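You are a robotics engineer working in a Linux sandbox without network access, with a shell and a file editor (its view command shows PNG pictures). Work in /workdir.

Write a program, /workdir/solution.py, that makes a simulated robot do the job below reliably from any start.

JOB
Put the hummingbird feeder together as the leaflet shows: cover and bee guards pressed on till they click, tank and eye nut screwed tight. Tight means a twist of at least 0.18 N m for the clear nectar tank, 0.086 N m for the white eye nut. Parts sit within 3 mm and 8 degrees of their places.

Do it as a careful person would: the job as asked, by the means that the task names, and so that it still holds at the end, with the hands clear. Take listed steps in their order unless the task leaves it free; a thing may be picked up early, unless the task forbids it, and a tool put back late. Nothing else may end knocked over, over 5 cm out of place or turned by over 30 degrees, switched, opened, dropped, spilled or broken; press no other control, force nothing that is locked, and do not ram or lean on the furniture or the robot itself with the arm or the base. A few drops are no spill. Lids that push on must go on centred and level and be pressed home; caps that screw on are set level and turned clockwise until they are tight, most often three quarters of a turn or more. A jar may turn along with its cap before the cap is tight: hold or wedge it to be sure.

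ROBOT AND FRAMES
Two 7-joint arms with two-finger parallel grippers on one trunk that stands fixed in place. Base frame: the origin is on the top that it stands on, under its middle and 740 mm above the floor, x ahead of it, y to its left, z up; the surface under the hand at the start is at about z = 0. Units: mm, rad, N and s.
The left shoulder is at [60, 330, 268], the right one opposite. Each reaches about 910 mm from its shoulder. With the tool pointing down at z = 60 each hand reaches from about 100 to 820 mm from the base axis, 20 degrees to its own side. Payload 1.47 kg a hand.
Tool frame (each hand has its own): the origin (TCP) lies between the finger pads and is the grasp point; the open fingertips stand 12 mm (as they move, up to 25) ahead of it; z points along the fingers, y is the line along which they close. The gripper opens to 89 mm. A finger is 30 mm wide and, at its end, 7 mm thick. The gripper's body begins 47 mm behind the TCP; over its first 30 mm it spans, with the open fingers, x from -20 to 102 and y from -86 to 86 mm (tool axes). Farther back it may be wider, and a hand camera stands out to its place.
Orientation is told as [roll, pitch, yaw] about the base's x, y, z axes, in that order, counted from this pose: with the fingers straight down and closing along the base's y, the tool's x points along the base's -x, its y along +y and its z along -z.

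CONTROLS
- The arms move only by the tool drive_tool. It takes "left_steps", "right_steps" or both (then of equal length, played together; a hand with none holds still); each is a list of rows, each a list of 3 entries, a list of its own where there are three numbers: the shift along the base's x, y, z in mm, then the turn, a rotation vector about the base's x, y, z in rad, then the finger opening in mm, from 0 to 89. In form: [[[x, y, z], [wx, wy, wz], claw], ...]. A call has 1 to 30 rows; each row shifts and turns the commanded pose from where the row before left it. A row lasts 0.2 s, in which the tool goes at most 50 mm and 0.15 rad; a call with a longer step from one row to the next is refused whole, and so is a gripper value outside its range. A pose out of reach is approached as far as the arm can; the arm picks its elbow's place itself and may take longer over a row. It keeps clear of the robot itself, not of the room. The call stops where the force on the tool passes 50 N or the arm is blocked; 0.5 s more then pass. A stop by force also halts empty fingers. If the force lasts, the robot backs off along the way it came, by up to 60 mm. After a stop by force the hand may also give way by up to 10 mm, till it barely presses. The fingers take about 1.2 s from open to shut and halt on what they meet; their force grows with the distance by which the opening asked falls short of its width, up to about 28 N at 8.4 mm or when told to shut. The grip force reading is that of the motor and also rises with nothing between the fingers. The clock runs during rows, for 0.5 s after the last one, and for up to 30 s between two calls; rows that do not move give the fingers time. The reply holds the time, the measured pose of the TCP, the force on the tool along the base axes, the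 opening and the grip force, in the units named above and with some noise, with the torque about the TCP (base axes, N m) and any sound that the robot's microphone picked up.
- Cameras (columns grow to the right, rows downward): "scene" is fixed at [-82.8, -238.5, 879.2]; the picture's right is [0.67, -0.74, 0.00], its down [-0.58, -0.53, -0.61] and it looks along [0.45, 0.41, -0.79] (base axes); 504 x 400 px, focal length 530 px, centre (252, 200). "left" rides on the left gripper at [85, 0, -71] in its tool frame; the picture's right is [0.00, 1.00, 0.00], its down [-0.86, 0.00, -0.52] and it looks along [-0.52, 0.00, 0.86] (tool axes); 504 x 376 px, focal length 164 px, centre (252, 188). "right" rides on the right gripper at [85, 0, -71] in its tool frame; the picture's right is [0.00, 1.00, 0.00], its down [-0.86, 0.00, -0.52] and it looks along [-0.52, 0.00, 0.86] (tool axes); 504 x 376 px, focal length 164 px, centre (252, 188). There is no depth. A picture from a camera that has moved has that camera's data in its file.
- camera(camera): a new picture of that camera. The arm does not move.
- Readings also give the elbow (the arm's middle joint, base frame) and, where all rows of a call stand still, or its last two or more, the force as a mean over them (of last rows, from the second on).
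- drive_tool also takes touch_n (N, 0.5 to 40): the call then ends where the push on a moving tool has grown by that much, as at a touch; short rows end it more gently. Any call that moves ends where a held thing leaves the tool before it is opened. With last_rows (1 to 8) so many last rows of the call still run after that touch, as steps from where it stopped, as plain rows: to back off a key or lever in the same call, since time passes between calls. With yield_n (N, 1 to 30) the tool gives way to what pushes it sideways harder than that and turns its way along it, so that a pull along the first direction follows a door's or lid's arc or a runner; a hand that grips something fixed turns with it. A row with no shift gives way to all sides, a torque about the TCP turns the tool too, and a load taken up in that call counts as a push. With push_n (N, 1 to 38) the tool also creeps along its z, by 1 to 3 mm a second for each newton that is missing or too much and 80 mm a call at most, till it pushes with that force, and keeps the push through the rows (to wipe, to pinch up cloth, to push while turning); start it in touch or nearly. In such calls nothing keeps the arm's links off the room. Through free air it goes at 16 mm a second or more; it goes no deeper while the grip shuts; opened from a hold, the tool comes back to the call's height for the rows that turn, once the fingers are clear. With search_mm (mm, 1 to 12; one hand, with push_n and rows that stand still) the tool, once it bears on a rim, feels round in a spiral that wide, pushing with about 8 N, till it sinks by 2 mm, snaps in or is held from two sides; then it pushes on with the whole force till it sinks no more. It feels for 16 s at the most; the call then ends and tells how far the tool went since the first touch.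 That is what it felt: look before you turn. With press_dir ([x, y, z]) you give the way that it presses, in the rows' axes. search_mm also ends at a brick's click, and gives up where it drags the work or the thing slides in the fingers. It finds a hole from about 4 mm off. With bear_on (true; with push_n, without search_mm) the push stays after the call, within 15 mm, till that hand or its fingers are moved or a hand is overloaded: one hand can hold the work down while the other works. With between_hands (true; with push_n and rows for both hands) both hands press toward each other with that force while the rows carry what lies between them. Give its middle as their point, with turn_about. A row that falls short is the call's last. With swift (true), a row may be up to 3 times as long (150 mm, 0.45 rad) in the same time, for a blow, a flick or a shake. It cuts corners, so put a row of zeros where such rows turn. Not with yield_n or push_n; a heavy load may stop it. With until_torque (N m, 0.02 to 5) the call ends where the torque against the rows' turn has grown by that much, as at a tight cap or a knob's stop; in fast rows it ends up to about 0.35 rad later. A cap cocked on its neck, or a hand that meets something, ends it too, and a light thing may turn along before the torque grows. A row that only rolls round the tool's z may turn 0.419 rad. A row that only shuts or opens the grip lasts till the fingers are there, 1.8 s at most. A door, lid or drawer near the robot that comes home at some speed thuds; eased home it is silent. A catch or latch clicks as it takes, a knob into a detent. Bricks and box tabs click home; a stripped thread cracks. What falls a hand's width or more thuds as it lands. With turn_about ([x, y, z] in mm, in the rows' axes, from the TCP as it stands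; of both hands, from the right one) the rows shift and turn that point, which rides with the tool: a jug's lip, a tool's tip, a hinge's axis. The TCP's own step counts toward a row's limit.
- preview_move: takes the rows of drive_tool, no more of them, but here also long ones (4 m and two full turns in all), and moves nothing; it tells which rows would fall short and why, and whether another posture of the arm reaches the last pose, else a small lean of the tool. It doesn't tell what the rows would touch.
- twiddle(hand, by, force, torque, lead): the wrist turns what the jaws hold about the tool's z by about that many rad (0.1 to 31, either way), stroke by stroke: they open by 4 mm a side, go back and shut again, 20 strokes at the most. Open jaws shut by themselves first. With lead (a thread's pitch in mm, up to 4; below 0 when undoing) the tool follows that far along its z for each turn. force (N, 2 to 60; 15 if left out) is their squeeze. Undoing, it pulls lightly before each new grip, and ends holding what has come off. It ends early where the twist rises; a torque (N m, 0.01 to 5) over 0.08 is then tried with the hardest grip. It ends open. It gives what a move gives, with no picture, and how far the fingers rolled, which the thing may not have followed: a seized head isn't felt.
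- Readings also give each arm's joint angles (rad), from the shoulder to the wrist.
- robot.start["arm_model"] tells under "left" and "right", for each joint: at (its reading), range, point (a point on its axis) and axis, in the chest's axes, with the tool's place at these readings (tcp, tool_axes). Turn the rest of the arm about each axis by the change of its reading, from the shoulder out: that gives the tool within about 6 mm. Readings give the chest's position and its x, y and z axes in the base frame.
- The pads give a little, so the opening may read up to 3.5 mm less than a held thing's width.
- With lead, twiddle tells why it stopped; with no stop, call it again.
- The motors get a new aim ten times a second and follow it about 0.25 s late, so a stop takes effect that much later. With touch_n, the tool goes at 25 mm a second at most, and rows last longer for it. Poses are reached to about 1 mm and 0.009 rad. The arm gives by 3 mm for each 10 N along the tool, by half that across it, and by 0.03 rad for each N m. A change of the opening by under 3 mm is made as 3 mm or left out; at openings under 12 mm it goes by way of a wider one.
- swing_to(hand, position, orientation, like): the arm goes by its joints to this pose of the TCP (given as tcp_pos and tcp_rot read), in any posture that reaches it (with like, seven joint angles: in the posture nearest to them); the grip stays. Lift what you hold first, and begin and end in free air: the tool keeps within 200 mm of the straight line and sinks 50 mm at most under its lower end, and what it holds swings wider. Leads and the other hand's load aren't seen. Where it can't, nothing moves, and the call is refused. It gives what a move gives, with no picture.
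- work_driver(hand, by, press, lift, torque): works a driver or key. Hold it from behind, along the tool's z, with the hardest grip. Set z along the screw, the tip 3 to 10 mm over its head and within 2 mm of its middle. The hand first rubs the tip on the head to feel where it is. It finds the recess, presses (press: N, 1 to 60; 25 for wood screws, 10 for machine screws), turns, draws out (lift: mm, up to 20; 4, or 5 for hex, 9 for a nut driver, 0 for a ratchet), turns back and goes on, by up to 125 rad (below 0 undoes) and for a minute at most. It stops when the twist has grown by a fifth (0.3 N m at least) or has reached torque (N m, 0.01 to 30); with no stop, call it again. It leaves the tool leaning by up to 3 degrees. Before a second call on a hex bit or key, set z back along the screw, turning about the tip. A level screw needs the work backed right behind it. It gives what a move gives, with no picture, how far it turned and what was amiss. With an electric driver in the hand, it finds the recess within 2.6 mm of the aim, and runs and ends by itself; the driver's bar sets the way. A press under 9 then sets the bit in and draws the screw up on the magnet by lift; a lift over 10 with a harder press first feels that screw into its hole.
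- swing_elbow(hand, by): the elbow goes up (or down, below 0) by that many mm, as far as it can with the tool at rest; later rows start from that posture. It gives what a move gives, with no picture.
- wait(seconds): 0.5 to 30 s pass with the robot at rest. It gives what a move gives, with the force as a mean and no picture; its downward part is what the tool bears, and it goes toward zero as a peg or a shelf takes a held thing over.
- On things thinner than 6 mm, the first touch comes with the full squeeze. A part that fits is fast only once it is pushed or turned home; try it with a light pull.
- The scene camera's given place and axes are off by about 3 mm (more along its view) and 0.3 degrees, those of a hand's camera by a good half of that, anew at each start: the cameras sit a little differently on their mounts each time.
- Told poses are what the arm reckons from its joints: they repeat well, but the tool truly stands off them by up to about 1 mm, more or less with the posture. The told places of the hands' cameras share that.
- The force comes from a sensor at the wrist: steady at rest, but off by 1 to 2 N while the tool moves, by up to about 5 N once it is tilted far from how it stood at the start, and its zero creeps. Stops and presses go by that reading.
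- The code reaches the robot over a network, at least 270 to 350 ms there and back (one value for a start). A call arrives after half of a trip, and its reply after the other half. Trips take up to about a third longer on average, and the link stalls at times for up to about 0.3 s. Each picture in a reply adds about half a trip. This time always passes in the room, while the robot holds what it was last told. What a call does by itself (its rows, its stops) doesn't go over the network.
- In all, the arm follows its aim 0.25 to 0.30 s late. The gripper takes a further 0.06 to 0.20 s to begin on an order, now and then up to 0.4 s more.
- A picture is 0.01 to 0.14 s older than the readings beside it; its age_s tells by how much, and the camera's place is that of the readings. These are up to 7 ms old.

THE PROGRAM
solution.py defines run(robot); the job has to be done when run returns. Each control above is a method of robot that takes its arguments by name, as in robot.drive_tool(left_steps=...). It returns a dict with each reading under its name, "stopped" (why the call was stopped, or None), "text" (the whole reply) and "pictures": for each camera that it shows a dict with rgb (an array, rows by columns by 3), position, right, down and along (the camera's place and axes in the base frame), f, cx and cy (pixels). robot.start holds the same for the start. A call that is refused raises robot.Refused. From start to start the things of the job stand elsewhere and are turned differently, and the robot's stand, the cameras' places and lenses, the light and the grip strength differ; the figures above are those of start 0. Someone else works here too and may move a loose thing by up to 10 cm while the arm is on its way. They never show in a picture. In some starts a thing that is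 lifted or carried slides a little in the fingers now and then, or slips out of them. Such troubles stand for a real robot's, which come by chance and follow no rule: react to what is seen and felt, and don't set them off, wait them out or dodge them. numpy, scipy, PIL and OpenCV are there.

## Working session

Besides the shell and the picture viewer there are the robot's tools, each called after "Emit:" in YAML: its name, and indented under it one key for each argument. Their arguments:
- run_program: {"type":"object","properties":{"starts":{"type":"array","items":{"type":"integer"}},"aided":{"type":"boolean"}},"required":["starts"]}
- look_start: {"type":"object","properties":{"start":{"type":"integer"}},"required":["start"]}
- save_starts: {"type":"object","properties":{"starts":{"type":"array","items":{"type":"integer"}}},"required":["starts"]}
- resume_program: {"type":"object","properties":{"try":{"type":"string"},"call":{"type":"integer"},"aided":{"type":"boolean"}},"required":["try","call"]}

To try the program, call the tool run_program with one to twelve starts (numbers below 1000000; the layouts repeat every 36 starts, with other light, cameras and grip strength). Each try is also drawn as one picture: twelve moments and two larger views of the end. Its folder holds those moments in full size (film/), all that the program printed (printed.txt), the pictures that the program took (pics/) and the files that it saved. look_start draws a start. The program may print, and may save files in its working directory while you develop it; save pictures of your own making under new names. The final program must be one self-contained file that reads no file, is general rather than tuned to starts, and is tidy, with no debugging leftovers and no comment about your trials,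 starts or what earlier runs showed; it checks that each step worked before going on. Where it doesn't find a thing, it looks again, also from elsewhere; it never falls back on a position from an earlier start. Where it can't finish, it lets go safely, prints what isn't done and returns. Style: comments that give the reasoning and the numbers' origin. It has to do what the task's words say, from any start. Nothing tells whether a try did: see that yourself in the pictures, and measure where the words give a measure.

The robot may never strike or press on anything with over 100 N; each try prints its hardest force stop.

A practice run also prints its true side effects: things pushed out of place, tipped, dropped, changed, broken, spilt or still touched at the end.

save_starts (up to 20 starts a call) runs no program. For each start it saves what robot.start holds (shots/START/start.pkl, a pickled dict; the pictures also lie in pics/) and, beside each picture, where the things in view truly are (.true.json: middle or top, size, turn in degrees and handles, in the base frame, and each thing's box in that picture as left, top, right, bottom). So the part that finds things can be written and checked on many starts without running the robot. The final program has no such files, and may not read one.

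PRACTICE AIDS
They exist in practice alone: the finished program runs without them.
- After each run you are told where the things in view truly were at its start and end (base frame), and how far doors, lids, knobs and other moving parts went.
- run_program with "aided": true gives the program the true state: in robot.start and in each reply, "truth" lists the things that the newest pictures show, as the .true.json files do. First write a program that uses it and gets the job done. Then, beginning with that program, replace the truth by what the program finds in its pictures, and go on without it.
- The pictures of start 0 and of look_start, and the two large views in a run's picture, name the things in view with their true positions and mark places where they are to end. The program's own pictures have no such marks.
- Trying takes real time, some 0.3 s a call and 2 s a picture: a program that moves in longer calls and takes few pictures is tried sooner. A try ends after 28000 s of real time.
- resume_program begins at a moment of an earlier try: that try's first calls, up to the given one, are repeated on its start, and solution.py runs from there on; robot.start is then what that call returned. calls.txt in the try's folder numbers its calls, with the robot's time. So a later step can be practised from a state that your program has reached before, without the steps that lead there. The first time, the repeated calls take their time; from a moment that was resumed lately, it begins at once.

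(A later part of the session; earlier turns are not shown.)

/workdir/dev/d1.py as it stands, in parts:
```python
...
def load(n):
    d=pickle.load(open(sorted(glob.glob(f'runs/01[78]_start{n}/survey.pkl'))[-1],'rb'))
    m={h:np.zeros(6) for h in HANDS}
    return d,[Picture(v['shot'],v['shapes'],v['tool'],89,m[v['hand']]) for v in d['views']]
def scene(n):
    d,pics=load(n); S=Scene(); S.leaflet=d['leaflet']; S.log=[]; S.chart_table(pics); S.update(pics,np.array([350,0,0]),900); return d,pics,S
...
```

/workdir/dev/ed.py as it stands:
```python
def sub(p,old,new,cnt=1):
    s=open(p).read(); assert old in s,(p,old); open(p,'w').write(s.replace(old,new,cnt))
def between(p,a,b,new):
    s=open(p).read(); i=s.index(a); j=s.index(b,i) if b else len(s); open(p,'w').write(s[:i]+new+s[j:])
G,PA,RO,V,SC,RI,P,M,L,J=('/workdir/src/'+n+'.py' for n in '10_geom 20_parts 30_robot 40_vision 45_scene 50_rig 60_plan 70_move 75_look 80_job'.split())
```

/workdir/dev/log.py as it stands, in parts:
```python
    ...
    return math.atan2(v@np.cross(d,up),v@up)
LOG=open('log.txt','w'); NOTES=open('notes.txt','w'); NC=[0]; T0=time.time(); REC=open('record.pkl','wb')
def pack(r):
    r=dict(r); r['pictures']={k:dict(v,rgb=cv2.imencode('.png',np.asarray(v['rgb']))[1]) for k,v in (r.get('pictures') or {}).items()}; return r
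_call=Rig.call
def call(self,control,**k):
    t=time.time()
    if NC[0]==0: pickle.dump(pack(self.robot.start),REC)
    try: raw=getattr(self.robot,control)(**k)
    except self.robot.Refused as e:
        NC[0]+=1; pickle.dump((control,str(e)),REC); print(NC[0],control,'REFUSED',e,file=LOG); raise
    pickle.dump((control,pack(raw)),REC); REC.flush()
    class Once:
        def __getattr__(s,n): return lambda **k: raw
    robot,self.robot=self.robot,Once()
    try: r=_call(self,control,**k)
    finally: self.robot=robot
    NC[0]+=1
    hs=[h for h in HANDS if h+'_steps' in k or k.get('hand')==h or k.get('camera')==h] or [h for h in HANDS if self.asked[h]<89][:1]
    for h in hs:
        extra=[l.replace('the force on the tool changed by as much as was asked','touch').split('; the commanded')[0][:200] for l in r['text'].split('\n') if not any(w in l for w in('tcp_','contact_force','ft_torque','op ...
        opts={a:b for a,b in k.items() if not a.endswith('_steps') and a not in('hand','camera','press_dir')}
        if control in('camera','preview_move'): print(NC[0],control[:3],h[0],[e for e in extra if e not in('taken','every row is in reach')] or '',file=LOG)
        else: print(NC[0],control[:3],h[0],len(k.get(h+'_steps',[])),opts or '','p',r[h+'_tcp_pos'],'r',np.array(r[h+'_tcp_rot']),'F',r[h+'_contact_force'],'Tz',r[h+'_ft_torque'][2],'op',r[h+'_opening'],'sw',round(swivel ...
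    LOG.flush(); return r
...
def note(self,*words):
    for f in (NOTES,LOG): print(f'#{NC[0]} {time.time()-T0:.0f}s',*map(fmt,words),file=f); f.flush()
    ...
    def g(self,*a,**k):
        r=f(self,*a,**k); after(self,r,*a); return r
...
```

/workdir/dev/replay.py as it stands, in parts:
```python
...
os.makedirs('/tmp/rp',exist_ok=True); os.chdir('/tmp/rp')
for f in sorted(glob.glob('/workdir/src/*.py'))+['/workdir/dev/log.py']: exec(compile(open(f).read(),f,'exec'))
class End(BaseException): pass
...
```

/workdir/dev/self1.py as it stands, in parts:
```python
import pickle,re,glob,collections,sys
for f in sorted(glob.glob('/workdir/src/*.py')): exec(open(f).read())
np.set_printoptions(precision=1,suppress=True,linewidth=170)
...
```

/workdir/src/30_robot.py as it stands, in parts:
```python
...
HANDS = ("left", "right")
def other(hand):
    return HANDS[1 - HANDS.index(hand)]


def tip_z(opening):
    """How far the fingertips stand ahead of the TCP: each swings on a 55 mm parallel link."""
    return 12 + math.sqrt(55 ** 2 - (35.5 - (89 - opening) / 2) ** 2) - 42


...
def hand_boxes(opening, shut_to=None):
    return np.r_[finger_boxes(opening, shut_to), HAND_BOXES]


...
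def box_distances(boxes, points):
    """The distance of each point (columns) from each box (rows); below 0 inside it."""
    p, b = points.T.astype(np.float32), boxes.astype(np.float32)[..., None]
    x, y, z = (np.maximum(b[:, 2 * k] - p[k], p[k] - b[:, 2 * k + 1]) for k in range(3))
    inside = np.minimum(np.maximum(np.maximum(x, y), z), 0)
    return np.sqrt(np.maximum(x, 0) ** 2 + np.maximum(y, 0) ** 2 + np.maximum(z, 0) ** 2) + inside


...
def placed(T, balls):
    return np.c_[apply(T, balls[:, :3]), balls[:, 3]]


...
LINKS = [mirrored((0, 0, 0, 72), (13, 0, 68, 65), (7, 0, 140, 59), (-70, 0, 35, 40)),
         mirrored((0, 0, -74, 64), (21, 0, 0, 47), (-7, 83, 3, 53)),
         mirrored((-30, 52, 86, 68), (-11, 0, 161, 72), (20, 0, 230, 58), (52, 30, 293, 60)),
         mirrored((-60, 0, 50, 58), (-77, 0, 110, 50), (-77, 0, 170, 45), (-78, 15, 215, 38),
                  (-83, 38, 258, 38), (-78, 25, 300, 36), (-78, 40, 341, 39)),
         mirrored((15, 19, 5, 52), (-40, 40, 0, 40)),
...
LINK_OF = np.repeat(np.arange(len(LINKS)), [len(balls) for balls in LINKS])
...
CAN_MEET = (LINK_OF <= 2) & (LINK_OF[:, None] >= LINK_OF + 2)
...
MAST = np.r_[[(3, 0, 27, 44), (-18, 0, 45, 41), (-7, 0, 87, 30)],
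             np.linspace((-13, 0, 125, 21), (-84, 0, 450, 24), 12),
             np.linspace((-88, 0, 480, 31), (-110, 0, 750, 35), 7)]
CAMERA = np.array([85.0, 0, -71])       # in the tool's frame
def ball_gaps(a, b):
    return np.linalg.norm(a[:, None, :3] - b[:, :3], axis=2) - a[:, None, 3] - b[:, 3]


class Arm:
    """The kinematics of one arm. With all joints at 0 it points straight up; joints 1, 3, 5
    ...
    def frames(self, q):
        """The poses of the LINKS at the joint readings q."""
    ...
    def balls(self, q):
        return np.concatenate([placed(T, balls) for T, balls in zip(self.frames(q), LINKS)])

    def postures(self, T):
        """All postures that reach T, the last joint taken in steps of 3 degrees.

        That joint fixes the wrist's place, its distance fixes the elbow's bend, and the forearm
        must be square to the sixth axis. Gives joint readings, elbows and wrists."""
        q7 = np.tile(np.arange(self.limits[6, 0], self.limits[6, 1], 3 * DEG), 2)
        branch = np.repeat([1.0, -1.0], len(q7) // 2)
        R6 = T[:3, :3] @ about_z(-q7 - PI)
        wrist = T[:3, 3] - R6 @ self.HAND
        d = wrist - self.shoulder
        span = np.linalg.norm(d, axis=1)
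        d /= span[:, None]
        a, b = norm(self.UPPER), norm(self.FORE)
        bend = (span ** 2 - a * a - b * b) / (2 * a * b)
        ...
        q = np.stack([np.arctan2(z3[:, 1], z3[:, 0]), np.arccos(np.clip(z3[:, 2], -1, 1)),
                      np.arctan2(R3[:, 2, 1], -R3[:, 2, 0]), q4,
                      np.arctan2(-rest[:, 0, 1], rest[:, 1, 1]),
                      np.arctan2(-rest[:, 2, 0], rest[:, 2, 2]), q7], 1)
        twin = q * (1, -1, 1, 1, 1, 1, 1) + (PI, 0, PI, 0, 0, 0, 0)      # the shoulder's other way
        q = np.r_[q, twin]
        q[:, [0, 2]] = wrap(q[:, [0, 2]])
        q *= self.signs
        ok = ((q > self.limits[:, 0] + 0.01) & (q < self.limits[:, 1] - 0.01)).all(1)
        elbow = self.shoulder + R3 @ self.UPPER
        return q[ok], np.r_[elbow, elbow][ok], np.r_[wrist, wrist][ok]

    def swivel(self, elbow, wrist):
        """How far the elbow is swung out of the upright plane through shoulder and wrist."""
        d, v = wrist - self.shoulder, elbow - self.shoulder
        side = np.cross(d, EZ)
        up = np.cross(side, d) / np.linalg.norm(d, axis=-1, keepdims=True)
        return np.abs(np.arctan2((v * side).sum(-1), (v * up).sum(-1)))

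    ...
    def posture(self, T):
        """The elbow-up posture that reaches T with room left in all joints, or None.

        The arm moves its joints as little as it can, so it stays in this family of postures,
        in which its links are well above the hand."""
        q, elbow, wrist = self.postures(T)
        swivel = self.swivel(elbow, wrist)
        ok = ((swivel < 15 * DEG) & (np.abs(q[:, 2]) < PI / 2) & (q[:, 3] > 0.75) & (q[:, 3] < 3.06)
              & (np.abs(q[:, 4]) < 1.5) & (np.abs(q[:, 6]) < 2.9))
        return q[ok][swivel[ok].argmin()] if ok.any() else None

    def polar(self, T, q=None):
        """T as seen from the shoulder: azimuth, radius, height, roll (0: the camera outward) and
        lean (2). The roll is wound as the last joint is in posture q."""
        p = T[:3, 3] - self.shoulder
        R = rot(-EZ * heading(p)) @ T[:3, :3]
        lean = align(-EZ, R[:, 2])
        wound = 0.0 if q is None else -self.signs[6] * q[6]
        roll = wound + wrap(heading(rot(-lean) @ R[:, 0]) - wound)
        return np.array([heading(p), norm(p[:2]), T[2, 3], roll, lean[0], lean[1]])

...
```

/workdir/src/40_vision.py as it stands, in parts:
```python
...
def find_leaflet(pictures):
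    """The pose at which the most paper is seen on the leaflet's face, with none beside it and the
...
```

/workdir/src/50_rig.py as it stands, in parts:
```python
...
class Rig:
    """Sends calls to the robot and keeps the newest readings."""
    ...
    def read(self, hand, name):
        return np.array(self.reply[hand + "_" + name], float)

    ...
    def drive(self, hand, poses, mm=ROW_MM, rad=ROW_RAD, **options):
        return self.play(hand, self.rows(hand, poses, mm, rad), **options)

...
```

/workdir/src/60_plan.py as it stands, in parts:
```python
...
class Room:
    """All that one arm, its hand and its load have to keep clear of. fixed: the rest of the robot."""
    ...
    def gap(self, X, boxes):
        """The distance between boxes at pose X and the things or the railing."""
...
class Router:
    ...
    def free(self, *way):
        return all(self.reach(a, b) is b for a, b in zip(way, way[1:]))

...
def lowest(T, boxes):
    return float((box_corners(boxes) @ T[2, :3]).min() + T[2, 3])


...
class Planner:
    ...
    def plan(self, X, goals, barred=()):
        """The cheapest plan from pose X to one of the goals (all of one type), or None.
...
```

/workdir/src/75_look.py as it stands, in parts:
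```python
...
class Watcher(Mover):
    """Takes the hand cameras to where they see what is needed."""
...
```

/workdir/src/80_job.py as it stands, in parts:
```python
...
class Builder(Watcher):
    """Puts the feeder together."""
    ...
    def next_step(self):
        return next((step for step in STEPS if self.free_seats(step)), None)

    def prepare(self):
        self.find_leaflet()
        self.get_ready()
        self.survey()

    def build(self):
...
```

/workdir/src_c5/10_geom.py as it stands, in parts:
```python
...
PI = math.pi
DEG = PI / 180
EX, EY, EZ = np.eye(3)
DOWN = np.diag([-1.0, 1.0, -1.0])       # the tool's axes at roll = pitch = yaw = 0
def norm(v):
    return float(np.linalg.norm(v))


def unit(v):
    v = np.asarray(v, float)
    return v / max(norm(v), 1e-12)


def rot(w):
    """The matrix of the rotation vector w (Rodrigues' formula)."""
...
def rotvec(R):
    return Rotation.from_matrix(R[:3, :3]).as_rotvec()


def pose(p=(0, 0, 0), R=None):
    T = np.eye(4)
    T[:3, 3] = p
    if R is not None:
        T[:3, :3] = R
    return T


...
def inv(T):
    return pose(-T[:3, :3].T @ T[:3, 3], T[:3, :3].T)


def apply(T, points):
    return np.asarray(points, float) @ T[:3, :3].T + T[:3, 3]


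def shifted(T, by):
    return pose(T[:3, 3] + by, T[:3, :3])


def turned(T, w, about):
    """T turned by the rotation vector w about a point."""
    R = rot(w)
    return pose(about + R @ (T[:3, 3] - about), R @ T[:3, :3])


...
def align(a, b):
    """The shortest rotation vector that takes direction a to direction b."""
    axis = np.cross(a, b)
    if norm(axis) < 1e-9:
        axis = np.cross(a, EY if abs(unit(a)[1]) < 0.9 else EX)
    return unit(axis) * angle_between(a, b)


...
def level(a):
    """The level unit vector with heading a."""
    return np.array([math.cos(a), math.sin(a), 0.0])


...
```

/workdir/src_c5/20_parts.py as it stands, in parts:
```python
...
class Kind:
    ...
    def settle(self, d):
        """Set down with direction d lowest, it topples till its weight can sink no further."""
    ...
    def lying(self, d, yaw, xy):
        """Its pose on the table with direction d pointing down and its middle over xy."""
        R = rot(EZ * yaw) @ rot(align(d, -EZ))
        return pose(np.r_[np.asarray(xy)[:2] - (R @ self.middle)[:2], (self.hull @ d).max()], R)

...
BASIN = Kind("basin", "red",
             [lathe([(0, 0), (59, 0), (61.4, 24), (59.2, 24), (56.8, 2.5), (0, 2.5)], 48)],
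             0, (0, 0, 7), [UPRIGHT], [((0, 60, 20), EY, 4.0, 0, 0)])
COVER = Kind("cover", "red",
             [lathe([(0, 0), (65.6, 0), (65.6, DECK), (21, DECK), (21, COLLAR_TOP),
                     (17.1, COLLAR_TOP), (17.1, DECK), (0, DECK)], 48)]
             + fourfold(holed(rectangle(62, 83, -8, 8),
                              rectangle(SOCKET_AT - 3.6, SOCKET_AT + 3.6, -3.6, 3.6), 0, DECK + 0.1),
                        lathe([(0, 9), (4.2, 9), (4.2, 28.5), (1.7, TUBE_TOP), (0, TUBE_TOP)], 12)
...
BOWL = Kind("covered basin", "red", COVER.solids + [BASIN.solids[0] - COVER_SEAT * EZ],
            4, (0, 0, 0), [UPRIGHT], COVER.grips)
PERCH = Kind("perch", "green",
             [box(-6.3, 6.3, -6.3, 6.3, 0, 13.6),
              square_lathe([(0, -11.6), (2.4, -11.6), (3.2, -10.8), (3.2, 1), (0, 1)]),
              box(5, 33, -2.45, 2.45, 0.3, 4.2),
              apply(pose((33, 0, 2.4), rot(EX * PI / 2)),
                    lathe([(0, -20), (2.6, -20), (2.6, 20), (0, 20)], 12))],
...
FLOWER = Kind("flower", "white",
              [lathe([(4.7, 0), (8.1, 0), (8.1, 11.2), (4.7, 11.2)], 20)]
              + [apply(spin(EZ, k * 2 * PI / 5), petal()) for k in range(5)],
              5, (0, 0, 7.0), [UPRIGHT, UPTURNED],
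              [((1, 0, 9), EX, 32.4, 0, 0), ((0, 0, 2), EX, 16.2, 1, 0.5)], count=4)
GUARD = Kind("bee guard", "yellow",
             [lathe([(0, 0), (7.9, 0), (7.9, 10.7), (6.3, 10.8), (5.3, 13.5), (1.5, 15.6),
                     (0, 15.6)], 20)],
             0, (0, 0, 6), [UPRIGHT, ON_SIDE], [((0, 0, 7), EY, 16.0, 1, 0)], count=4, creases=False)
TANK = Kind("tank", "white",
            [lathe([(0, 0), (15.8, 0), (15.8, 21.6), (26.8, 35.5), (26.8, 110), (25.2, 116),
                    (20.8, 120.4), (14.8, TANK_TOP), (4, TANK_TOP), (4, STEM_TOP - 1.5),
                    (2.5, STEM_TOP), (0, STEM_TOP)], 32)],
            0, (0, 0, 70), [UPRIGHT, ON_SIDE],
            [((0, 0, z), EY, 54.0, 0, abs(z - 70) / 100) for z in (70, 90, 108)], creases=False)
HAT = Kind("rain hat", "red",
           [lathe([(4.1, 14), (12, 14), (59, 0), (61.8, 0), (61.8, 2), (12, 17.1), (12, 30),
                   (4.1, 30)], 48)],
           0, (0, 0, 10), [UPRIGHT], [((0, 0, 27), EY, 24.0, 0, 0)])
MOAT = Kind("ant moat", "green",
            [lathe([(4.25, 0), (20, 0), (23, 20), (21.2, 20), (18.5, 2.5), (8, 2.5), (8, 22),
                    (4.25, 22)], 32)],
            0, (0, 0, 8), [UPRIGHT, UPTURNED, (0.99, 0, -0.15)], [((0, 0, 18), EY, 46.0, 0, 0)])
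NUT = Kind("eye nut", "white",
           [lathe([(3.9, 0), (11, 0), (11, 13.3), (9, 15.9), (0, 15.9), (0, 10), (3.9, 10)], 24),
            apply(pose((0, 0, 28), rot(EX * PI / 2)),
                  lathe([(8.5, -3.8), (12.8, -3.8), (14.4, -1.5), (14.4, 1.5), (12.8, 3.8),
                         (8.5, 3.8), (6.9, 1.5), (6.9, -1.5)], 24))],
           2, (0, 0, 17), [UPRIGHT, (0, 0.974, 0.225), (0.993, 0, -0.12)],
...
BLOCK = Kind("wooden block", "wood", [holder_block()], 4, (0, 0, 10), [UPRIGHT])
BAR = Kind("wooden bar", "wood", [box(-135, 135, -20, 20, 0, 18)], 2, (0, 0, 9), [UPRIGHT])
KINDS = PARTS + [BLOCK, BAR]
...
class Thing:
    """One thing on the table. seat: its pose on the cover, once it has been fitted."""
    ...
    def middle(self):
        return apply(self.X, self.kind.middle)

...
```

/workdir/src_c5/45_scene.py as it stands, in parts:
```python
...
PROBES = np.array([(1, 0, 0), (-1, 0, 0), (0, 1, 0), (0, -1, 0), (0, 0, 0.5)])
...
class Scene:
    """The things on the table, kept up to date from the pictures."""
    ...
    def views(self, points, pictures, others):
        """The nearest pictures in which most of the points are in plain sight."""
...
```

```bash
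cd /workdir && cat > dev/sim.py <<'E'
# kinematic dry run with perfect sight: python3 dev/sim.py LAYOUT [seed] ; env DIST=n moves n things, DROP=p
import os,sys,pickle,glob,json,types,time
os.environ['OMP_NUM_THREADS']=os.environ['OPENBLAS_NUM_THREADS']='1'
N=int(sys.argv[1]); SEED=int(sys.argv[2]) if len(sys.argv)>2 else 0
D=f'/tmp/sim/{N}_{SEED}'; os.makedirs(D,exist_ok=True); os.chdir(D)
for f in sorted(glob.glob('/workdir/src/*.py'))+['/workdir/dev/log.py']: exec(compile(open(f).read(),f,'exec'))
cv2.setNumThreads(1); rng=np.random.default_rng(SEED*100+N)
START=pickle.load(open(f'/workdir/shots/{N}/start.pkl','rb'))
pack=lambda r:None
ARMS={h:Arm(START,h) for h in HANDS}
lp=f'/workdir/v/leaflet{N}.pkl'
if not os.path.exists(lp):
    w=Watcher(types.SimpleNamespace(start=START)); w.find_leaflet(); pickle.dump(w.scene.leaflet,open(lp,'wb'))
LEAF=pickle.load(open(lp,'rb'))
TRUE=[]; seen={}
for f in glob.glob(f'/workdir/shots/{N}/pics/*.true.json'):
    for t in json.load(open(f))['things']: seen[t['name'],tuple(t['centre'])]=t
for t in seen.values():
    k=next(k for k in KINDS if k.name.split()[-1]==t['name'].split()[-1])
    lie=0 if t['tilt']<30 else {TANK:1,NUT:1}.get(k,2 if k is PERCH else 1)
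    TRUE.append(Thing(k,k.lying(k.lies[lie],t['yaw']*DEG,t['centre'])))
pts=np.array([apply(inv(LEAF),t.middle) for t in TRUE]); YL,YH=pts[:,1].min()-120,pts[:,1].max()+120
OUT=apply(LEAF,[(-635,YL,0),(215,YL,0),(215,YH,0),(-635,YH,0)])
BODY=np.concatenate([MAST[:3]]+[placed(pose(a.shoulder*(1,1,0)),LINKS[0]) for a in ARMS.values()])
def room_for(k,X,but=None,gap=8):
    c=apply(X,k.cloud); l=apply(inv(LEAF),c)
    if l[:,0].max()>-25 and (np.abs(l[:,1]).min()<230 or l[:,0].max()>150) or l[:,0].min()<-600 or l[:,1].min()<YL+40 or l[:,1].max()>YH-40: return False
    if ball_gaps(BODY,np.c_[c,0*c[:,0]]).min()<14: return False
    if min(norm((c.mean(0)-a.shoulder)[:2]) for a in ARMS.values())>780: return False
    return all(box_distances(t.kind.box,apply(inv(t.X),c)).min()>gap for t in TRUE if t is not but and norm(t.middle-c.mean(0))<t.kind.radius+k.radius+gap)
for k in (BAR,TANK,BLOCK,COVER,HAT,MOAT,NUT,GUARD,FLOWER,PERCH):
    while sum(t.kind is k for t in TRUE)<k.count:
        X=k.lying(k.lies[int(k in(TANK,NUT))],rng.uniform(-PI,PI),apply(LEAF,(rng.uniform(-560,-40),rng.uniform(YL,YH),0)))
        if room_for(k,X) and X[0,3]>40: TRUE.append(Thing(k,X))
EV=[]
def event(*w): EV.append(' '.join(map(fmt,w))); note(None,'EVENT',*w)
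class Sim:
    class Refused(Exception): pass
    def __init__(s):
        s.start=START; s.q={h:np.array(START[h+'_joint angles']) for h in HANDS}; s.T={h:ARMS[h].frames(s.q[h])[-1] for h in HANDS}
        s.op={h:89. for h in HANDS}; s.held=None; s.quiet=False; s.dist=0
    def reply(s,text='',stopped=None):
        r=dict(stopped=stopped,text=text,pictures={})
        for h in HANDS: r.update({h+'_tcp_pos':s.T[h][:3,3].round(1).tolist(),h+'_tcp_rot':Rotation.from_matrix(s.T[h][:3,:3]@DOWN).as_euler('xyz').round(4).tolist(),h+'_joint angles':s.q[h].round(3).tolist(),h+'_opening':s.op[h],h+'_contact_force':[0,0,0],h+'_ft_torque':[0,0,0]})
        return r
    def solve(s,h,T,q0):
        a=ARMS[h]; q=a.posture(T)
        if q is None or np.abs(q-q0).max()>1:
            Q=a.postures(T)[0]
            if not len(Q): return None,'reach'
            q=Q[np.linalg.norm(Q-q0,axis=1).argmin()]
            if np.abs(q-q0).max()>.8: return None,'joint'
        b=a.balls(q); g=min(ball_gaps(b,b)[CAN_MEET].min(),ball_gaps(b[LINK_OF>=2],np.r_[MAST,ARMS[other(h)].balls(s.q[other(h)])]).min())
        if g<7*math.sin(T[:3,3].sum()/40+5*T[0,0]+SEED): return None,'self'
        return q,''
    def walk(s,h,rows,real):
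        T,q=s.T[h],s.q[h]
        for n,(d,w,op) in enumerate(rows):
            if real and (norm(d)>50 or norm(w)>(.419 if abs(unit(w)@T[:3,2])>.99 else .15)): event('LONG ROW',norm(d),norm(w))
            m=max(1,math.ceil(max(norm(d)/(16 if real else 30),norm(w)/.14)))
            for _ in range(m*(norm(d)+norm(w)>0)):
                U=pose(T[:3,3]+np.array(d)/m,rot(np.array(w)/m)@T[:3,:3]); q2,why=s.solve(h,U,q)
                if q2 is None: return f'would fall short row {n+1} {why}'
                T,q=U,q2
                if real: s.T[h],s.q[h]=T,q; s.carry(h); s.hits(h)
            if real: s.grip(h,op)
        return 'every row is in reach'
    def carry(s,h):
        if s.held and s.held[0]==h: s.held[1].X=s.T[h]@s.held[2]
    def hits(s,h):
        if s.quiet: return
        t=s.held[1] if s.held and s.held[0]==h else None
        r=Room(ARMS[h],MAST,[u for u in TRUE if u is not t],None); g=r.gap(s.T[h],hand_boxes(s.op[h]))
        r2=Room(ARMS[h],MAST,[],LEAF); g2=r2.gap(s.T[h],hand_boxes(s.op[h]))+10
        if min(g,g2,lowest(s.T[h],hand_boxes(s.op[h])))<-.5 and not(EV and EV[-1].startswith(f'HIT {NC[0]+1} ')): event('HIT',NC[0]+1,h,g,g2)
    def grip(s,h,op):
        if s.held and s.held[0]==h:
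            if op>s.op[h]+2: s.release(); s.op[h]=op
        elif op==0 and s.op[h]>0:
            s.op[h]=0.
            for t in TRUE:
                c=apply(inv(s.T[h])@t.X,t.kind.cloud); c=c[(abs(c[:,0])<15.5)&(abs(c[:,1])<45)&(c[:,2]<tip_z(WIDTH[0]))&(c[:,2]>-25)]
                if len(c) and t is TARGET[0]: s.op[h]=WIDTH[0]-1; s.held=(h,t,inv(s.T[h])@t.X)
        else: s.op[h]=op
    def release(s,fall=False):
        t=s.held[1]; s.held=None
        if fall or not SEATING[0]:
            k=t.kind; d=k.settle(-t.X[2,:3]); R=rot(align(t.X[:3,:3]@d,-EZ))@t.X[:3,:3]; m=t.middle
            for n in range(200):
                p=m+(rng.normal(size=3)*(15+n) if fall else 0); X=pose(np.r_[p[:2]-(R@k.middle)[:2],(k.hull@d).max()],R)
                if fall and k.radius<35: X=k.lying(k.lies[rng.integers(len(k.lies))],rng.uniform(0,7),p)
                if not fall or room_for(k,X,t,1): break
            t.X=X
    def drive_tool(s,left_steps=None,right_steps=None,**o):
        h='left' if left_steps else 'right'; rows=left_steps or right_steps; assert len(rows)<=30
        txt=s.walk(h,rows,True)
        if 'short' in txt: event('SHORT',NC[0]+1,txt)
        if s.held and len(rows)>8 and not s.quiet and rng.random()<float(os.environ.get('DROP',0)) and s.held[1].kind.radius<35: event('drop',s.held[1].kind.name); s.release(True); s.op[h]=0.
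        return s.reply()
    def preview_move(s,left_steps=None,right_steps=None):
        rows=left_steps or right_steps
        if len(rows)>30 or sum(norm(r[0]) for r in rows)>4000 or sum(norm(r[1]) for r in rows)>4*PI: event('PREVIEW REFUSED'); raise s.Refused('long')
        return dict(stopped=None,pictures={},text=s.walk('left' if left_steps else 'right',rows,False))
    def swing_elbow(s,hand,by):
        q=ARMS[hand].posture(s.T[hand])
        if q is not None: s.q[hand]=q
        return s.reply()
    def swing_to(s,hand,position,orientation,like): s.q[hand]=np.array(like); s.T[hand]=pose(position,Rotation.from_euler('xyz',orientation).as_matrix()@DOWN); return s.reply()
    def wait(s,seconds): return s.reply()
    def camera(s,camera):
        if camera=='scene': return dict(stopped=None,text='taken',pictures=START['pictures'])
        T=s.T[camera]; R=T[:3,:3]
        return dict(stopped=None,text='taken',pictures={camera:dict(rgb=np.zeros((376,504,3),np.uint8),f=164,cx=252,cy=188,position=apply(T,CAMERA),right=R@(0,1,0),down=R@(-.856,0,-.517),along=R@(-.517,0,.856))})
S=Sim(); WIDTH=[0]; TARGET=[None]; SEATING=[False]
def twin(t): return min((u for u in TRUE if u.kind is t.kind or (t.kind is BOWL and u.kind is COVER)),key=lambda u:norm(u.middle-t.middle))
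def update(self,pictures,centre,half,target=None):
    def visible(t): return norm((t.middle-centre)[:2])<half+t.kind.radius and self.views(t.middle+.5*t.kind.radius*PROBES,pictures,[u for u in self.things if norm(u.middle-t.middle)>1])
    for t in list(self.things):
        if t.seat is None and t.kind is not BOWL and (v:=visible(t)):
            u=twin(t)
            if norm(u.middle-t.middle)>15 or (S.held and u is S.held[1]): self.things.remove(t)
            else: t.X,t.range=u.X.copy(),min(t.range,norm(v[0].eye-t.middle))
    for u in TRUE:
        if u.seat is None and not(S.held and u is S.held[1]) and not any(t.kind is u.kind and norm(t.middle-u.middle)<15 for t in self.things) and (v:=visible(u)):
            t=Thing(u.kind,u.X.copy()); t.rating,t.range=.9,norm(v[0].eye-u.middle); self.things.append(t)
Scene.update=update
Scene.chart_table=lambda self,p:setattr(self,'outline',cv2.convexHull(OUT[:,:2].astype(np.float32)))
Watcher.find_leaflet=lambda self:setattr(self.scene,'leaflet',LEAF)
Watcher.follow_load=lambda self,p:None
Watcher.measure_feeder=lambda self,p:True
fit=lambda kind,X,*a,**k:(X,1.0)
match=lambda kind,g,*a:[(1.0,g[0])]
Scene.masks=lambda *a:[]
save_state=lambda b:None
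_take=Builder.take
def take(self,thing,plan):
    TARGET[0]=u=twin(thing); WIDTH[0]=plan.width; SEATING[0]=False
    if S.dist<int(os.environ.get('DIST',0)) and rng.random()<.2:
        for _ in range(50):
            X=turned(shifted(u.X,level(rng.uniform(0,7))*rng.uniform(60,100)),EZ*rng.normal(),u.middle)
            X=shifted(turned(u.X,EZ*rng.normal(),u.middle),level(rng.uniform(0,7))*rng.uniform(60,100))
            if room_for(u.kind,X,u): u.X=X; S.dist+=1; event('moved',u.kind.name,u.middle.round()); TARGET[0]=None; break
    return _take(self,thing,plan)
Builder.take=take
def lower(self,T,below,force): self.rig.drive(self.load.hand,[T]); return True
Builder.lower=lower
_slide=Builder.slide_in
def slide(self,step,T):
    SEATING[0]=True; r=_slide(self,step,T); TARGET[0].seat=1
    if step.kind is COVER: next(t for t in TRUE if t.kind is BASIN).seat=1
    return r
Builder.slide_in=slide
Builder.clicked=lambda self:True; Builder.caught=lambda self:True
_tw=[0]
def twist(self,hand): _tw[0]+=1; return 0. if _tw[0]%7 else .5
Rig.twist=twist
b=Builder(S); t0=time.time()
try: b.prepare(); b.build()
except Exception: traceback.print_exc()
T_=[l.split('TROUBLE')[1].strip() for l in open('notes.txt') if 'TROUBLE' in l]
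print(N,SEED,'DONE' if not b.next_step() else 'FAILED '+b.next_step().kind.name,f'{NC[0]} calls {time.time()-t0:.0f}s aside',len(b.aside),'|',EV[:8],T_[:8])
E
time python3 dev/sim.py 1 2>&1 | grep -v ^Trouble
```

```text
1 0 FAILED cover 87 calls 4s aside 2 | ['SHORT 73 would fall short row 11 joint', 'HIT 82 right -2.33 50.00', 'HIT 83 right -5.51 50.00', 'HIT 85 right -6.41 50.00', 'HIT 87 right -3.49 50.00'] ['the right hand did not arrive (out of reach)', 'there is no place for the cover', 'there is no place for the cover', 'there is no place for the cover', 'there is no place for the cover', 'there is no place for the cover', 'there is no place for the cover', 'there is no place for the cover']
real	0m5.771s
user	0m5.488s
sys	0m0.249s
```

```bash
cd /workdir && sed -n '/^#4[0-9] /,$p' /tmp/sim/1_0/log.txt | cut -c1-170 | head -50
```

```text
#44 2s survey [] bas0:0.90 per0:0.90 flo0:0.90 per0:0.90 flo0:0.90 per0:0.90 flo0:0.90 per0:0.90 flo0:0.90 hat0:0.90 moa0:0.90 cov0:0.90 gua0:0.90 gua0:0.90 gua0:0.90 gua
#44 2s ===== cover try 1
#44 3s plan cover [163. 144.   0.] yaw 111.0 tilt 0.0 right Seat cost 0.34 w 42.0 lean 0>0 to [425. -39.  16.]
45 pre r 
46 dri r 28  p [425.0, -39.0, 104.0] r [-0.    0.    1.41] F [0, 0, 0] Tz 0 op 89.0 sw 21 q7 2.758 ['']
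47 cam r 
48 pre r 
49 dri r 10  p [360.1, -1.2, 104.0] r [-0.    0.    2.61] F [0, 0, 0] Tz 0 op 89.0 sw 20 q7 1.71 ['']
50 cam r 
51 pre r 
52 dri r 10  p [425.0, -39.0, 104.0] r [-0.    0.   -2.47] F [0, 0, 0] Tz 0 op 89.0 sw 49 q7 0.663 ['']
53 swi r 0 {'by': 400} p [425.0, -39.0, 104.0] r [-0.    0.   -2.47] F [0, 0, 0] Tz 0 op 89.0 sw -1 q7 -0.017 ['']
54 cam r 
55 pre r 
56 dri r 10  p [447.3, -110.6, 104.0] r [-0.    0.   -1.27] F [0, 0, 0] Tz 0 op 89.0 sw -1 q7 -1.379 ['']
57 cam r 
58 pre r 
59 dri r 10  p [425.0, -39.0, 104.0] r [-0.    0.   -0.07] F [0, 0, 0] Tz 0 op 89.0 sw -1 q7 -2.426 ['']
60 cam r 
#60 3s mount right [0. 0. 0. 0. 0. 0.] 1.00 5 [425. -39.   0.] yaw 80.0 tilt 0.0
#60 4s plan cover [163. 144.   0.] yaw 111.0 tilt 0.0 right Seat cost 0.04 w 42.0 lean 0>0 to [425. -39.  16.]
61 pre r 
62 dri r 28  p [128.5, 66.3, 125.8] r [-0.    0.   -1.99] F [0, 0, 0] Tz 0 op 89.0 sw 0 q7 0.244 ['']
63 cam r 
64 dri r 2  p [163.0, 144.0, 125.7] r [-0.    0.   -1.99] F [0, 0, 0] Tz 0 op 89.0 sw -1 q7 0.192 ['']
65 cam r 
#65 4s inspect cover True [163. 144.   0.] yaw 111.0 tilt 0.0  20
#65 5s plan cover [163. 144.   0.] yaw 111.0 tilt 0.0 right Seat cost 0.04 w 42.0 lean 0>0 to [425. -39.  16.]
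66 dri r 1  p [163.0, 144.0, 125.7] r [-0.    0.   -1.99] F [0, 0, 0] Tz 0 op 54.0 sw -1 q7 0.192 ['']
67 dri r 2  p [163.0, 144.0, 59.0] r [-0.    0.   -1.99] F [0, 0, 0] Tz 0 op 54.0 sw -1 q7 0.192 ['']
68 pre r 
69 dri r 6 {'touch_n': 5} p [163.0, 144.0, 37.7] r [-0.    0.   -1.99] F [0, 0, 0] Tz 0 op 54.0 sw -1 q7 0.192 ['']
70 dri r 1  p [163.0, 144.0, 37.7] r [-0.    0.   -1.99] F [0, 0, 0] Tz 0 op 41.0 sw -1 q7 0.192 ['']
71 dri r 2  p [163.0, 144.0, 59.7] r [-0.    0.   -1.99] F [0, 0, 0] Tz 0 op 41.0 sw -1 q7 0.192 ['']
72 pre r 
#72 5s EVENT SHORT 73 would fall short row 11 joint
73 dri r 12  p [403.5, -108.7, 98.7] r [-0.    0.   -2.23] F [0, 0, 0] Tz 0 op 41.0 sw 0 q7 -0.332 ['']
#73 5s TROUBLE the right hand did not arrive (out of reach)
74 dri r 1  p [403.5, -108.7, 128.7] r [-0.    0.   -2.23] F [0, 0, 0] Tz 0 op 41.0 sw 0 q7 -0.332 ['']
#74 5s TROUBLE there is no place for the cover
75 dri r 1  p [403.5, -108.7, 158.7] r [-0.    0.   -2.23] F [0, 0, 0] Tz 0 op 41.0 sw 0 q7 -0.332 ['']
#75 5s TROUBLE there is no place for the cover
76 dri r 1  p [403.5, -108.7, 188.7] r [-0.    0.   -2.23] F [0, 0, 0] Tz 0 op 41.0 sw 0 q7 -0.332 ['']
#76 5s TROUBLE there is no place for the cover
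77 dri r 1  p [403.5, -108.7, 218.7] r [-0.    0.   -2.23] F [0, 0, 0] Tz 0 op 41.0 sw 0 q7 -0.332 ['']
#77 5s TROUBLE there is no place for the cover
78 dri r 1  p [403.5, -108.7, 248.7] r [-0.    0.   -2.23] F [0, 0, 0] Tz 0 op 41.0 sw 0 q7 -0.332 ['']
#78 5s TROUBLE there is no place for the cover
79 dri r 1  p [403.5, -108.7, 278.7] r [-0.    0.   -2.23] F [0, 0, 0] Tz 0 op 41.0 sw 0 q7 -0.332 ['']
#79 5s TROUBLE there is no place for the cover
```

```bash
cd /workdir && cat > /tmp/e.py <<'E'
exec(open('dev/ed.py').read())
sub(RO,"np.arange(self.limits[6, 0], self.limits[6, 1], 3 * DEG)","np.arange(-PI, PI, 3 * DEG)")
sub(RO,"ok = ((q > self.limits[:, 0] + 0.01) & (q < self.limits[:, 1] - 0.01)).all(1)","ok = ((q > self.limits[:, 0] + 0.01) & (q < self.limits[:, 1] - 0.01))[:, :6].all(1)")
between(RO,"        ok = ((swivel < 15 * DEG)","    def polar(",'''        ok = ((swivel < 15 * DEG) & (np.abs(q[:, 2]) < PI / 2) & (q[:, 3] > 0.75) & (q[:, 3] < 3.06)
              & (np.abs(q[:, 4]) < 1.5))
        if not ok.any():
            return None
        q = q[ok][np.hypot(swivel[ok], 0.25 * q[ok, 4]).argmin()]
        return q if abs(q[6]) < 2.9 else None

''')
sub('dev/sim.py',"Q=a.postures(T)[0]\n","Q=a.postures(T)[0]; Q=Q[abs(Q[:,6])<3.05]\n")
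E
python3 /tmp/e.py; for n in 1 10; do python3 dev/sim.py $n 2>&1 | grep -v ^Trouble & done; wait
```

```text
10 0 FAILED cover 58 calls 12s aside 0 | ['SHORT 57 would fall short row 25 joint'] ['there is no way to take the cover', 'there is no way to take the cover', 'there is no way to take the cover', 'there is no way to take the cover', 'there is no way to take the cover', 'there is no way to take the cover', 'there is no way to take the cover', 'there is no way to take the cover']
1 0 FAILED perch 258 calls 40s aside 1 | ['SHORT 89 would fall short row 7 joint', 'SHORT 105 would fall short row 1 joint', 'SHORT 142 would fall short row 1 joint', 'SHORT 174 would fall short row 1 joint', 'SHORT 175 would fall short row 1 joint', 'SHORT 182 would fall short row 2 joint', 'SHORT 184 would fall short row 2 joint', 'SHORT 220 would fall short row 1 joint'] ['the right hand did not arrive (out of reach)', 'the right hand did not arrive (out of reach)', 'the right hand did not arrive (out of reach)', 'the right hand did not arrive (out of reach)', 'the right hand did not arrive (out of reach)', 'the right hand did not arrive (out of reach)', 'the right hand did not arrive (out of reach)', 'the right hand did not arrive (out of reach)']
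```

```bash
cd /workdir && cat > /tmp/e.py <<'E'
exec(open('dev/ed.py').read())
between('dev/sim.py',"        a=ARMS[h]; q=a.posture(T)\n","        b=a.balls(q)","""        a=ARMS[h]; q=q0.copy(); free=np.ones(7)
        for it in range(25):
            F=a.frames(q); e=np.r_[T[:3,3]-F[5][:3,3],300*rotvec(T[:3,:3]@F[5][:3,:3].T)]
            if norm(e)<.3: break
            ax=np.array([EZ,F[1][:3,1],F[2][:3,2],F[3][:3,1],F[3][:3,2],F[4][:3,1],F[4][:3,2]])*a.signs[:,None]
            at=np.array([F[1][:3,3]]*3+[F[3][:3,3]]+[F[4][:3,3]]*2+[F[5][:3,3]])
            Jm=np.c_[np.cross(ax,F[5][:3,3]-at),300*ax].T*free*(1,1,.6,1,.6,1,1.5)
            q=q+np.clip(Jm.T@np.linalg.solve(Jm@Jm.T+30*np.eye(6),e)*(1,1,.6,1,.6,1,1.5),-.3,.3)
            c=np.clip(q,a.limits[:,0],a.limits[:,1]); free[c!=q]=0; q=c
        if norm(e)>2: return None,'joint'
""")
E
python3 /tmp/e.py; for n in 1 10; do python3 dev/sim.py $n 2>&1 | grep -v ^Trouble & done; wait; grep -v "pre\|cam" /tmp/sim/10_0/log.txt | cut -c1-150 | head -42
```

```text
10 0 FAILED cover 59 calls 13s aside 1 | [] ['there is no way to take the cover', 'there is no way to take the cover', 'there is no way to take the cover', 'there is no way to take the cover', 'there is no way to take the cover', 'there is no way to take the cover', 'there is no way to take the cover', 'there is no way to take the cover']
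1 0 DONE 621 calls 97s aside 2 | ['HIT 496 left -1.00 50.00', 'HIT 499 left -3.88 50.00', 'HIT 502 left -6.77 50.00', 'HIT 505 left -6.97 50.00'] []
1 dri l 1  p [388.2, 55.7, 349.3] r [ 0.  0. -0.] F [0, 0, 0] Tz 0 op 88.8 sw 1 q7 -2.456 ['']
2 dri l 5  p [388.2, 55.7, 349.3] r [-0.    0.    0.65] F [0, 0, 0] Tz 0 op 88.8 sw 1 q7 -1.813 ['']
3 dri r 1  p [375.6, -269.2, 350.0] r [ 0. -0.  0.] F [0, 0, 0] Tz 0 op 88.8 sw 48 q7 -2.425 ['']
4 dri r 8  p [375.6, -269.2, 350.0] r [ 0.   -0.   -1.15] F [0, 0, 0] Tz 0 op 88.8 sw 41 q7 -1.34 ['']
5 swi r 0 {'by': 400} p [375.6, -269.2, 350.0] r [ 0.   -0.   -1.15] F [0, 0, 0] Tz 0 op 88.8 sw 2 q7 -1.78 ['']
7 dri l 29  p [277.9, 641.3, 300.0] r [-0.    0.   -2.18] F [0, 0, 0] Tz 0 op 89.0 sw -8 q7 0.101 ['']
10 dri l 6  p [369.7, 772.5, 300.0] r [-0.    0.5  -2.18] F [0, 0, 0] Tz 0 op 89.0 sw -3 q7 0.059 ['']
13 dri l 13  p [598.0, 377.1, 300.0] r [ 0.    0.5  -3.05] F [0, 0, 0] Tz 0 op 89.0 sw -1 q7 0.02 ['']
16 dri l 6  p [438.5, 363.3, 300.0] r [ 0.    0.   -3.05] F [0, 0, 0] Tz 0 op 89.0 sw -3 q7 0.034 ['']
19 dri l 10  p [328.7, 61.4, 300.0] r [-0.    0.    2.36] F [0, 0, 0] Tz 0 op 89.0 sw 3 q7 -0.037 ['']
22 dri l 6  p [441.9, -51.8, 300.0] r [-0.    0.5   2.36] F [0, 0, 0] Tz 0 op 89.0 sw 1 q7 -0.022 ['']
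#23 1s survey [] bas0:0.90 per0:0.90 flo0:0.90 per0:0.90 flo0:0.90 per0:0.90 flo0:0.90 per2:0.90 flo0:0.90 hat0:0.90 moa0:0.90 cov0:0.90 gua0:0.90 gua
#23 1s ===== cover try 1
#23 2s plan cover [815.  45.   0.] yaw 180.0 tilt 0.0 None
25 dri l 13  p [688.1, 92.9, 129.7] r [-0.    0.4   2.78] F [0, 0, 0] Tz 0 op 89.0 sw -1 q7 0.014 ['']
27 dri l 2  p [767.6, 62.9, 129.7] r [-0.    0.4   2.78] F [0, 0, 0] Tz 0 op 89.0 sw -1 q7 0.011 ['']
#28 2s plan cover [815.  45.   0.] yaw 180.0 tilt 0.0 None
#28 2s TROUBLE there is no way to take the cover
#28 2s ===== cover try 2
#28 3s plan cover [815.  45.   0.] yaw 180.0 tilt 0.0 None
29 dri l 2  p [688.2, 92.9, 129.8] r [-0.    0.4   2.78] F [0, 0, 0] Tz 0 op 89.0 sw -1 q7 0.014 ['']
31 dri l 2  p [767.6, 62.9, 129.7] r [-0.    0.4   2.78] F [0, 0, 0] Tz 0 op 89.0 sw -1 q7 0.011 ['']
#32 4s plan cover [815.  45.   0.] yaw 180.0 tilt 0.0 None
#32 4s TROUBLE there is no way to take the cover
#32 4s ===== cover try 3
#32 5s plan cover [815.  45.   0.] yaw 180.0 tilt 0.0 None
33 dri l 2  p [688.1, 92.9, 129.8] r [-0.    0.4   2.78] F [0, 0, 0] Tz 0 op 89.0 sw -1 q7 0.014 ['']
35 dri l 2  p [767.7, 62.9, 129.7] r [-0.    0.4   2.78] F [0, 0, 0] Tz 0 op 89.0 sw -1 q7 0.011 ['']
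#36 5s plan cover [815.  45.   0.] yaw 180.0 tilt 0.0 None
#36 5s TROUBLE there is no way to take the cover
#36 5s ===== cover try 4
#36 6s plan cover [815.  45.   0.] yaw 180.0 tilt 0.0 None
37 dri l 2  p [688.1, 92.9, 129.7] r [-0.    0.4   2.78] F [0, 0, 0] Tz 0 op 89.0 sw -1 q7 0.014 ['']
39 dri l 2  p [767.6, 62.9, 129.8] r [-0.    0.4   2.78] F [0, 0, 0] Tz 0 op 89.0 sw -1 q7 0.011 ['']
#40 7s plan cover [815.  45.   0.] yaw 180.0 tilt 0.0 None
#40 7s TROUBLE there is no way to take the cover
#40 7s ===== cover try 5
#40 8s plan cover [815.  45.   0.] yaw 180.0 tilt 0.0 None
41 dri l 2  p [688.1, 92.9, 129.7] r [-0.    0.4   2.78] F [0, 0, 0] Tz 0 op 89.0 sw -1 q7 0.014 ['']
43 dri l 2  p [767.7, 62.9, 129.8] r [-0.    0.4   2.78] F [0, 0, 0] Tz 0 op 89.0 sw -1 q7 0.011 ['']
#44 8s plan cover [815.  45.   0.] yaw 180.0 tilt 0.0 None
#44 8s TROUBLE there is no way to take the cover
```

```bash
cd /workdir && head -8 runs/028_start10/notes.txt | cut -c1-200; cat >> dev/sim.py <<'E'
if os.environ.get('X'): exec(os.environ['X'])
E
X='
t=b.scene.loose(COVER)[0]; room=b.room("left",t); arm=room.arm; g=Grasps.of(COVER)
print(arm.shoulder, apply(inv(LEAF),t.middle))
n=0;res=[]
for k in np.argsort(g.cost)[:3000]:
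    for S_ in COVER.spins(4):
        T=t.X@S_@g.G[k]
        if lean_of(T)<MAX_LEAN and arm.posture(T) is not None: res.append((round(lean_of(T)/DEG),round(room.arm_gap(T)),round(room.hand_gap(T,54,42),1),g.fits(k),round(arm.posture(T)[3],2)))
print(len(res),sorted(set(res))[:60])
' python3 dev/sim.py 10 2>&1 | grep -v ^Trouble | tail -2; grep -n "HIT" -B3 /tmp/sim/1_0/log.txt | cut -c1-150 | head -20
```

```text
#35 45s survey [] bar0:0.81 blo0:0.53 cov0:0.63 hat0:0.60 bas0:0.55 tan1:0.55 flo0:0.55 flo0:0.49 flo0:0.48 nut1:0.46 flo0:0.45 moa0:0.72 per0:0.61 per3:0.45 per0:0.45 per0:0.44 gua1:0.62 gua1:0.51 gu
#35 45s ===== cover try 1
#35 57s plan cover [817.1  44.6   3.3] yaw -0.1 tilt 0.5 left Spot cost 1.99 w 42.0 lean 31>30 to [720. 260.   0.]
#41 70s inspect cover True [815.7  45.6   3.4] yaw -0.1 tilt 0.3 (0.96, 0.95, 2) 20
#41 73s plan cover [815.7  45.6   3.4] yaw -0.1 tilt 0.3 left Spot cost 1.69 w 42.0 lean 30>30 to [720. 260.   0.]
#54 89s held cover [-0.24 -0.61  0.46] [-0.15  0.56  0.44] moved 0.94 found 0.91 0.93
#60 98s ===== cover try 2
#60 98s plan cover [719.6 259.9   3.4] yaw 59.9 tilt 0.2 left Seat cost 0.34 w 42.0 lean 0>0 to [558.  48.  17.]
[ 60.  330.1 267.9] [-276.61  277.25   14.93]
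459 [(23, 72, 40.0, np.False_, np.float64(0.75)), (23, 75, 40.0, np.False_, np.float64(0.77)), (23, 75, 40.0, np.False_, np.float64(0.79)), (23, 75, 40.0, np.False_, np.float64(0.8)), (23, 76, 40.0, np.False_, np.float64(0.84)), (23, 77, 40.0, np.False_, np.float64(0.85)), (30, 75, 22.3, np.False_, np.float64(0.96)), (30, 75, 23.9, np.False_, np.float64(0.91)), (30, 75, 26.4, np.False_, np.float64(0.87)), (30, 75, 40.0, np.False_, np.float64(0.87)), (30, 75, 40.0, np.False_, np.float64(0.91)), (30, 75, 40.0, np.False_, np.float64(0.96)), (30, 76, 25.4, np.False_, np.float64(0.98)), (30, 76, 27.0, np.False_, np.float64(0.94)), (30, 76, 29.3, np.False_, np.float64(0.9)), (30, 76, 40.0, np.False_, np.float64(0.9)), (30, 76, 40.0, np.False_, np.float64(0.94)), (30, 76, 40.0, np.False_, np.float64(0.98)), (30, 77, 27.4, np.False_, np.float64(1.0)), (30, 77, 28.3, np.False_, np.float64(0.95)), (30, 77, 29.2, np.False_, np.float64(0.96)), (30, 77, 30.9, np.False_, np.float64(0.9)), (30, 77, 31.2, np.True_, np.float64(0.92)), (30, 77, 40.0, np.False_, np.float64(0.9)), (30, 77, 40.0, np.False_, np.float64(0.95)), (30, 77, 40.0, np.False_, np.float64(0.96)), (30, 78, 26.5, np.False_, np.float64(0.98)), (30, 78, 30.8, np.False_, np.float64(0.98)), (30, 78, 32.5, np.False_, np.float64(1.0)), (30, 78, 33.1, np.False_, np.float64(0.94)), (30, 78, 40.0, np.False_, np.float64(0.94)), (30, 78, 40.0, np.False_, np.float64(0.98)), (30, 78, 40.0, np.False_, np.float64(0.99)), (30, 78, 40.0, np.False_, np.float64(1.0)), (30, 78, 40.0, np.False_, np.float64(1.04)), (30, 78, 40.0, np.True_, np.float64(0.95)), (30, 79, 29.1, np.False_, np.float64(1.01)), (30, 79, 40.0, np.False_, np.float64(1.01)), (30, 79, 40.0, np.False_, np.float64(1.02)), (30, 79, 40.0, np.False_, np.float64(1.06)), (30, 79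, 40.0, np.False_, np.float64(1.07)), (30, 79, 40.0, np.True_, np.float64(1.04)), (30, 80, 40.0, np.False_, np.float64(1.03)), (30, 80, 40.0, np.False_, np.float64(1.08)), (30, 80, 40.0, np.False_, np.float64(1.1)), (30, 80, 40.0, np.False_, np.float64(1.12)), (38, 67, 30.9, np.False_, np.float64(0.75)), (38, 67, 40.0, np.False_, np.float64(0.75)), (38, 71, 40.0, np.False_, np.float64(0.75)), (38, 71, 40.0, np.False_, np.float64(0.79)), (38, 72, 30.9, np.False_, np.float64(0.76)), (38, 72, 40.0, np.False_, np.float64(0.76)), (38, 73, 40.0, np.False_, np.float64(0.78)), (38, 74, -inf, np.False_, np.float64(0.81)), (38, 74, 40.0, np.False_, np.float64(0.85)), (38, 74, 40.0, np.False_, np.float64(0.87)), (38, 74, 40.0, np.True_, np.float64(0.8)), (38, 75, 40.0, np.False_, np.float64(0.81)), (38, 75, 40.0, np.False_, np.float64(0.83)), (38, 76, 18.5, np.False_, np.float64(1.05))]
589-#494 83s touch tank [-0.    0.08  0.  ]
590-495 dri l 24 {'push_n': 7, 'until_torque': 0.108} p [425.0, -38.9, 153.0] r [-0.   -0.   -0.15] F [0, 0, 0] Tz 0 op 53.0 sw -4 q7 -2.448 ['']
591-#495 83s twist 0.00 4.69 0 [425.  -38.9 153. ] [0. 0. 0.]
592:#495 83s EVENT HIT 496 left -1.00 50.00
--
594-497 dri l 1  p [425.0, -38.9, 150.0] r [-0.   -0.   -1.88] F [0, 0, 0] Tz 0 op 53.0 sw -2 q7 2.085 ['']
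595-498 dri l 23 {'push_n': 7, 'until_torque': 0.108} p [425.0, -38.9, 150.0] r [-0.   -0.   -0.15] F [0, 0, 0] Tz 0 op 53.0 sw -4 q7 -2.445 ['']
596-#498 83s twist 0.00 9.24 0 [425.  -38.9 150. ] [0. 0. 0.]
597:#498 83s EVENT HIT 499 left -3.88 50.00
--
599-500 dri l 1  p [425.0, -38.9, 147.1] r [-0.   -0.   -1.88] F [0, 0, 0] Tz 0 op 53.0 sw -2 q7 2.087 ['']
600-501 dri l 23 {'push_n': 7, 'until_torque': 0.108} p [425.0, -38.9, 147.1] r [-0.   -0.   -0.15] F [0, 0, 0] Tz 0 op 53.0 sw -4 q7 -2.442 ['']
601-#501 83s twist 0.00 13.80 0 [425.  -38.9 147.1] [0. 0. 0.]
602:#501 83s EVENT HIT 502 left -6.77 50.00
--
604-503 dri l 1  p [425.0, -38.9, 144.2] r [-0.   -0.   -1.88] F [0, 0, 0] Tz 0 op 53.0 sw -2 q7 2.089 ['']
605-504 dri l 23 {'push_n': 7, 'until_torque': 0.108} p [425.0, -38.9, 144.2] r [-0.   -0.   -0.15] F [0, 0, 0] Tz 0 op 53.0 sw -4 q7 -2.439 ['']
606-#504 83s twist -0.12 18.35 0 [425.  -38.9 144.2] [0. 0. 0.]
607:#504 84s EVENT HIT 505 left -6.97 50.00
```

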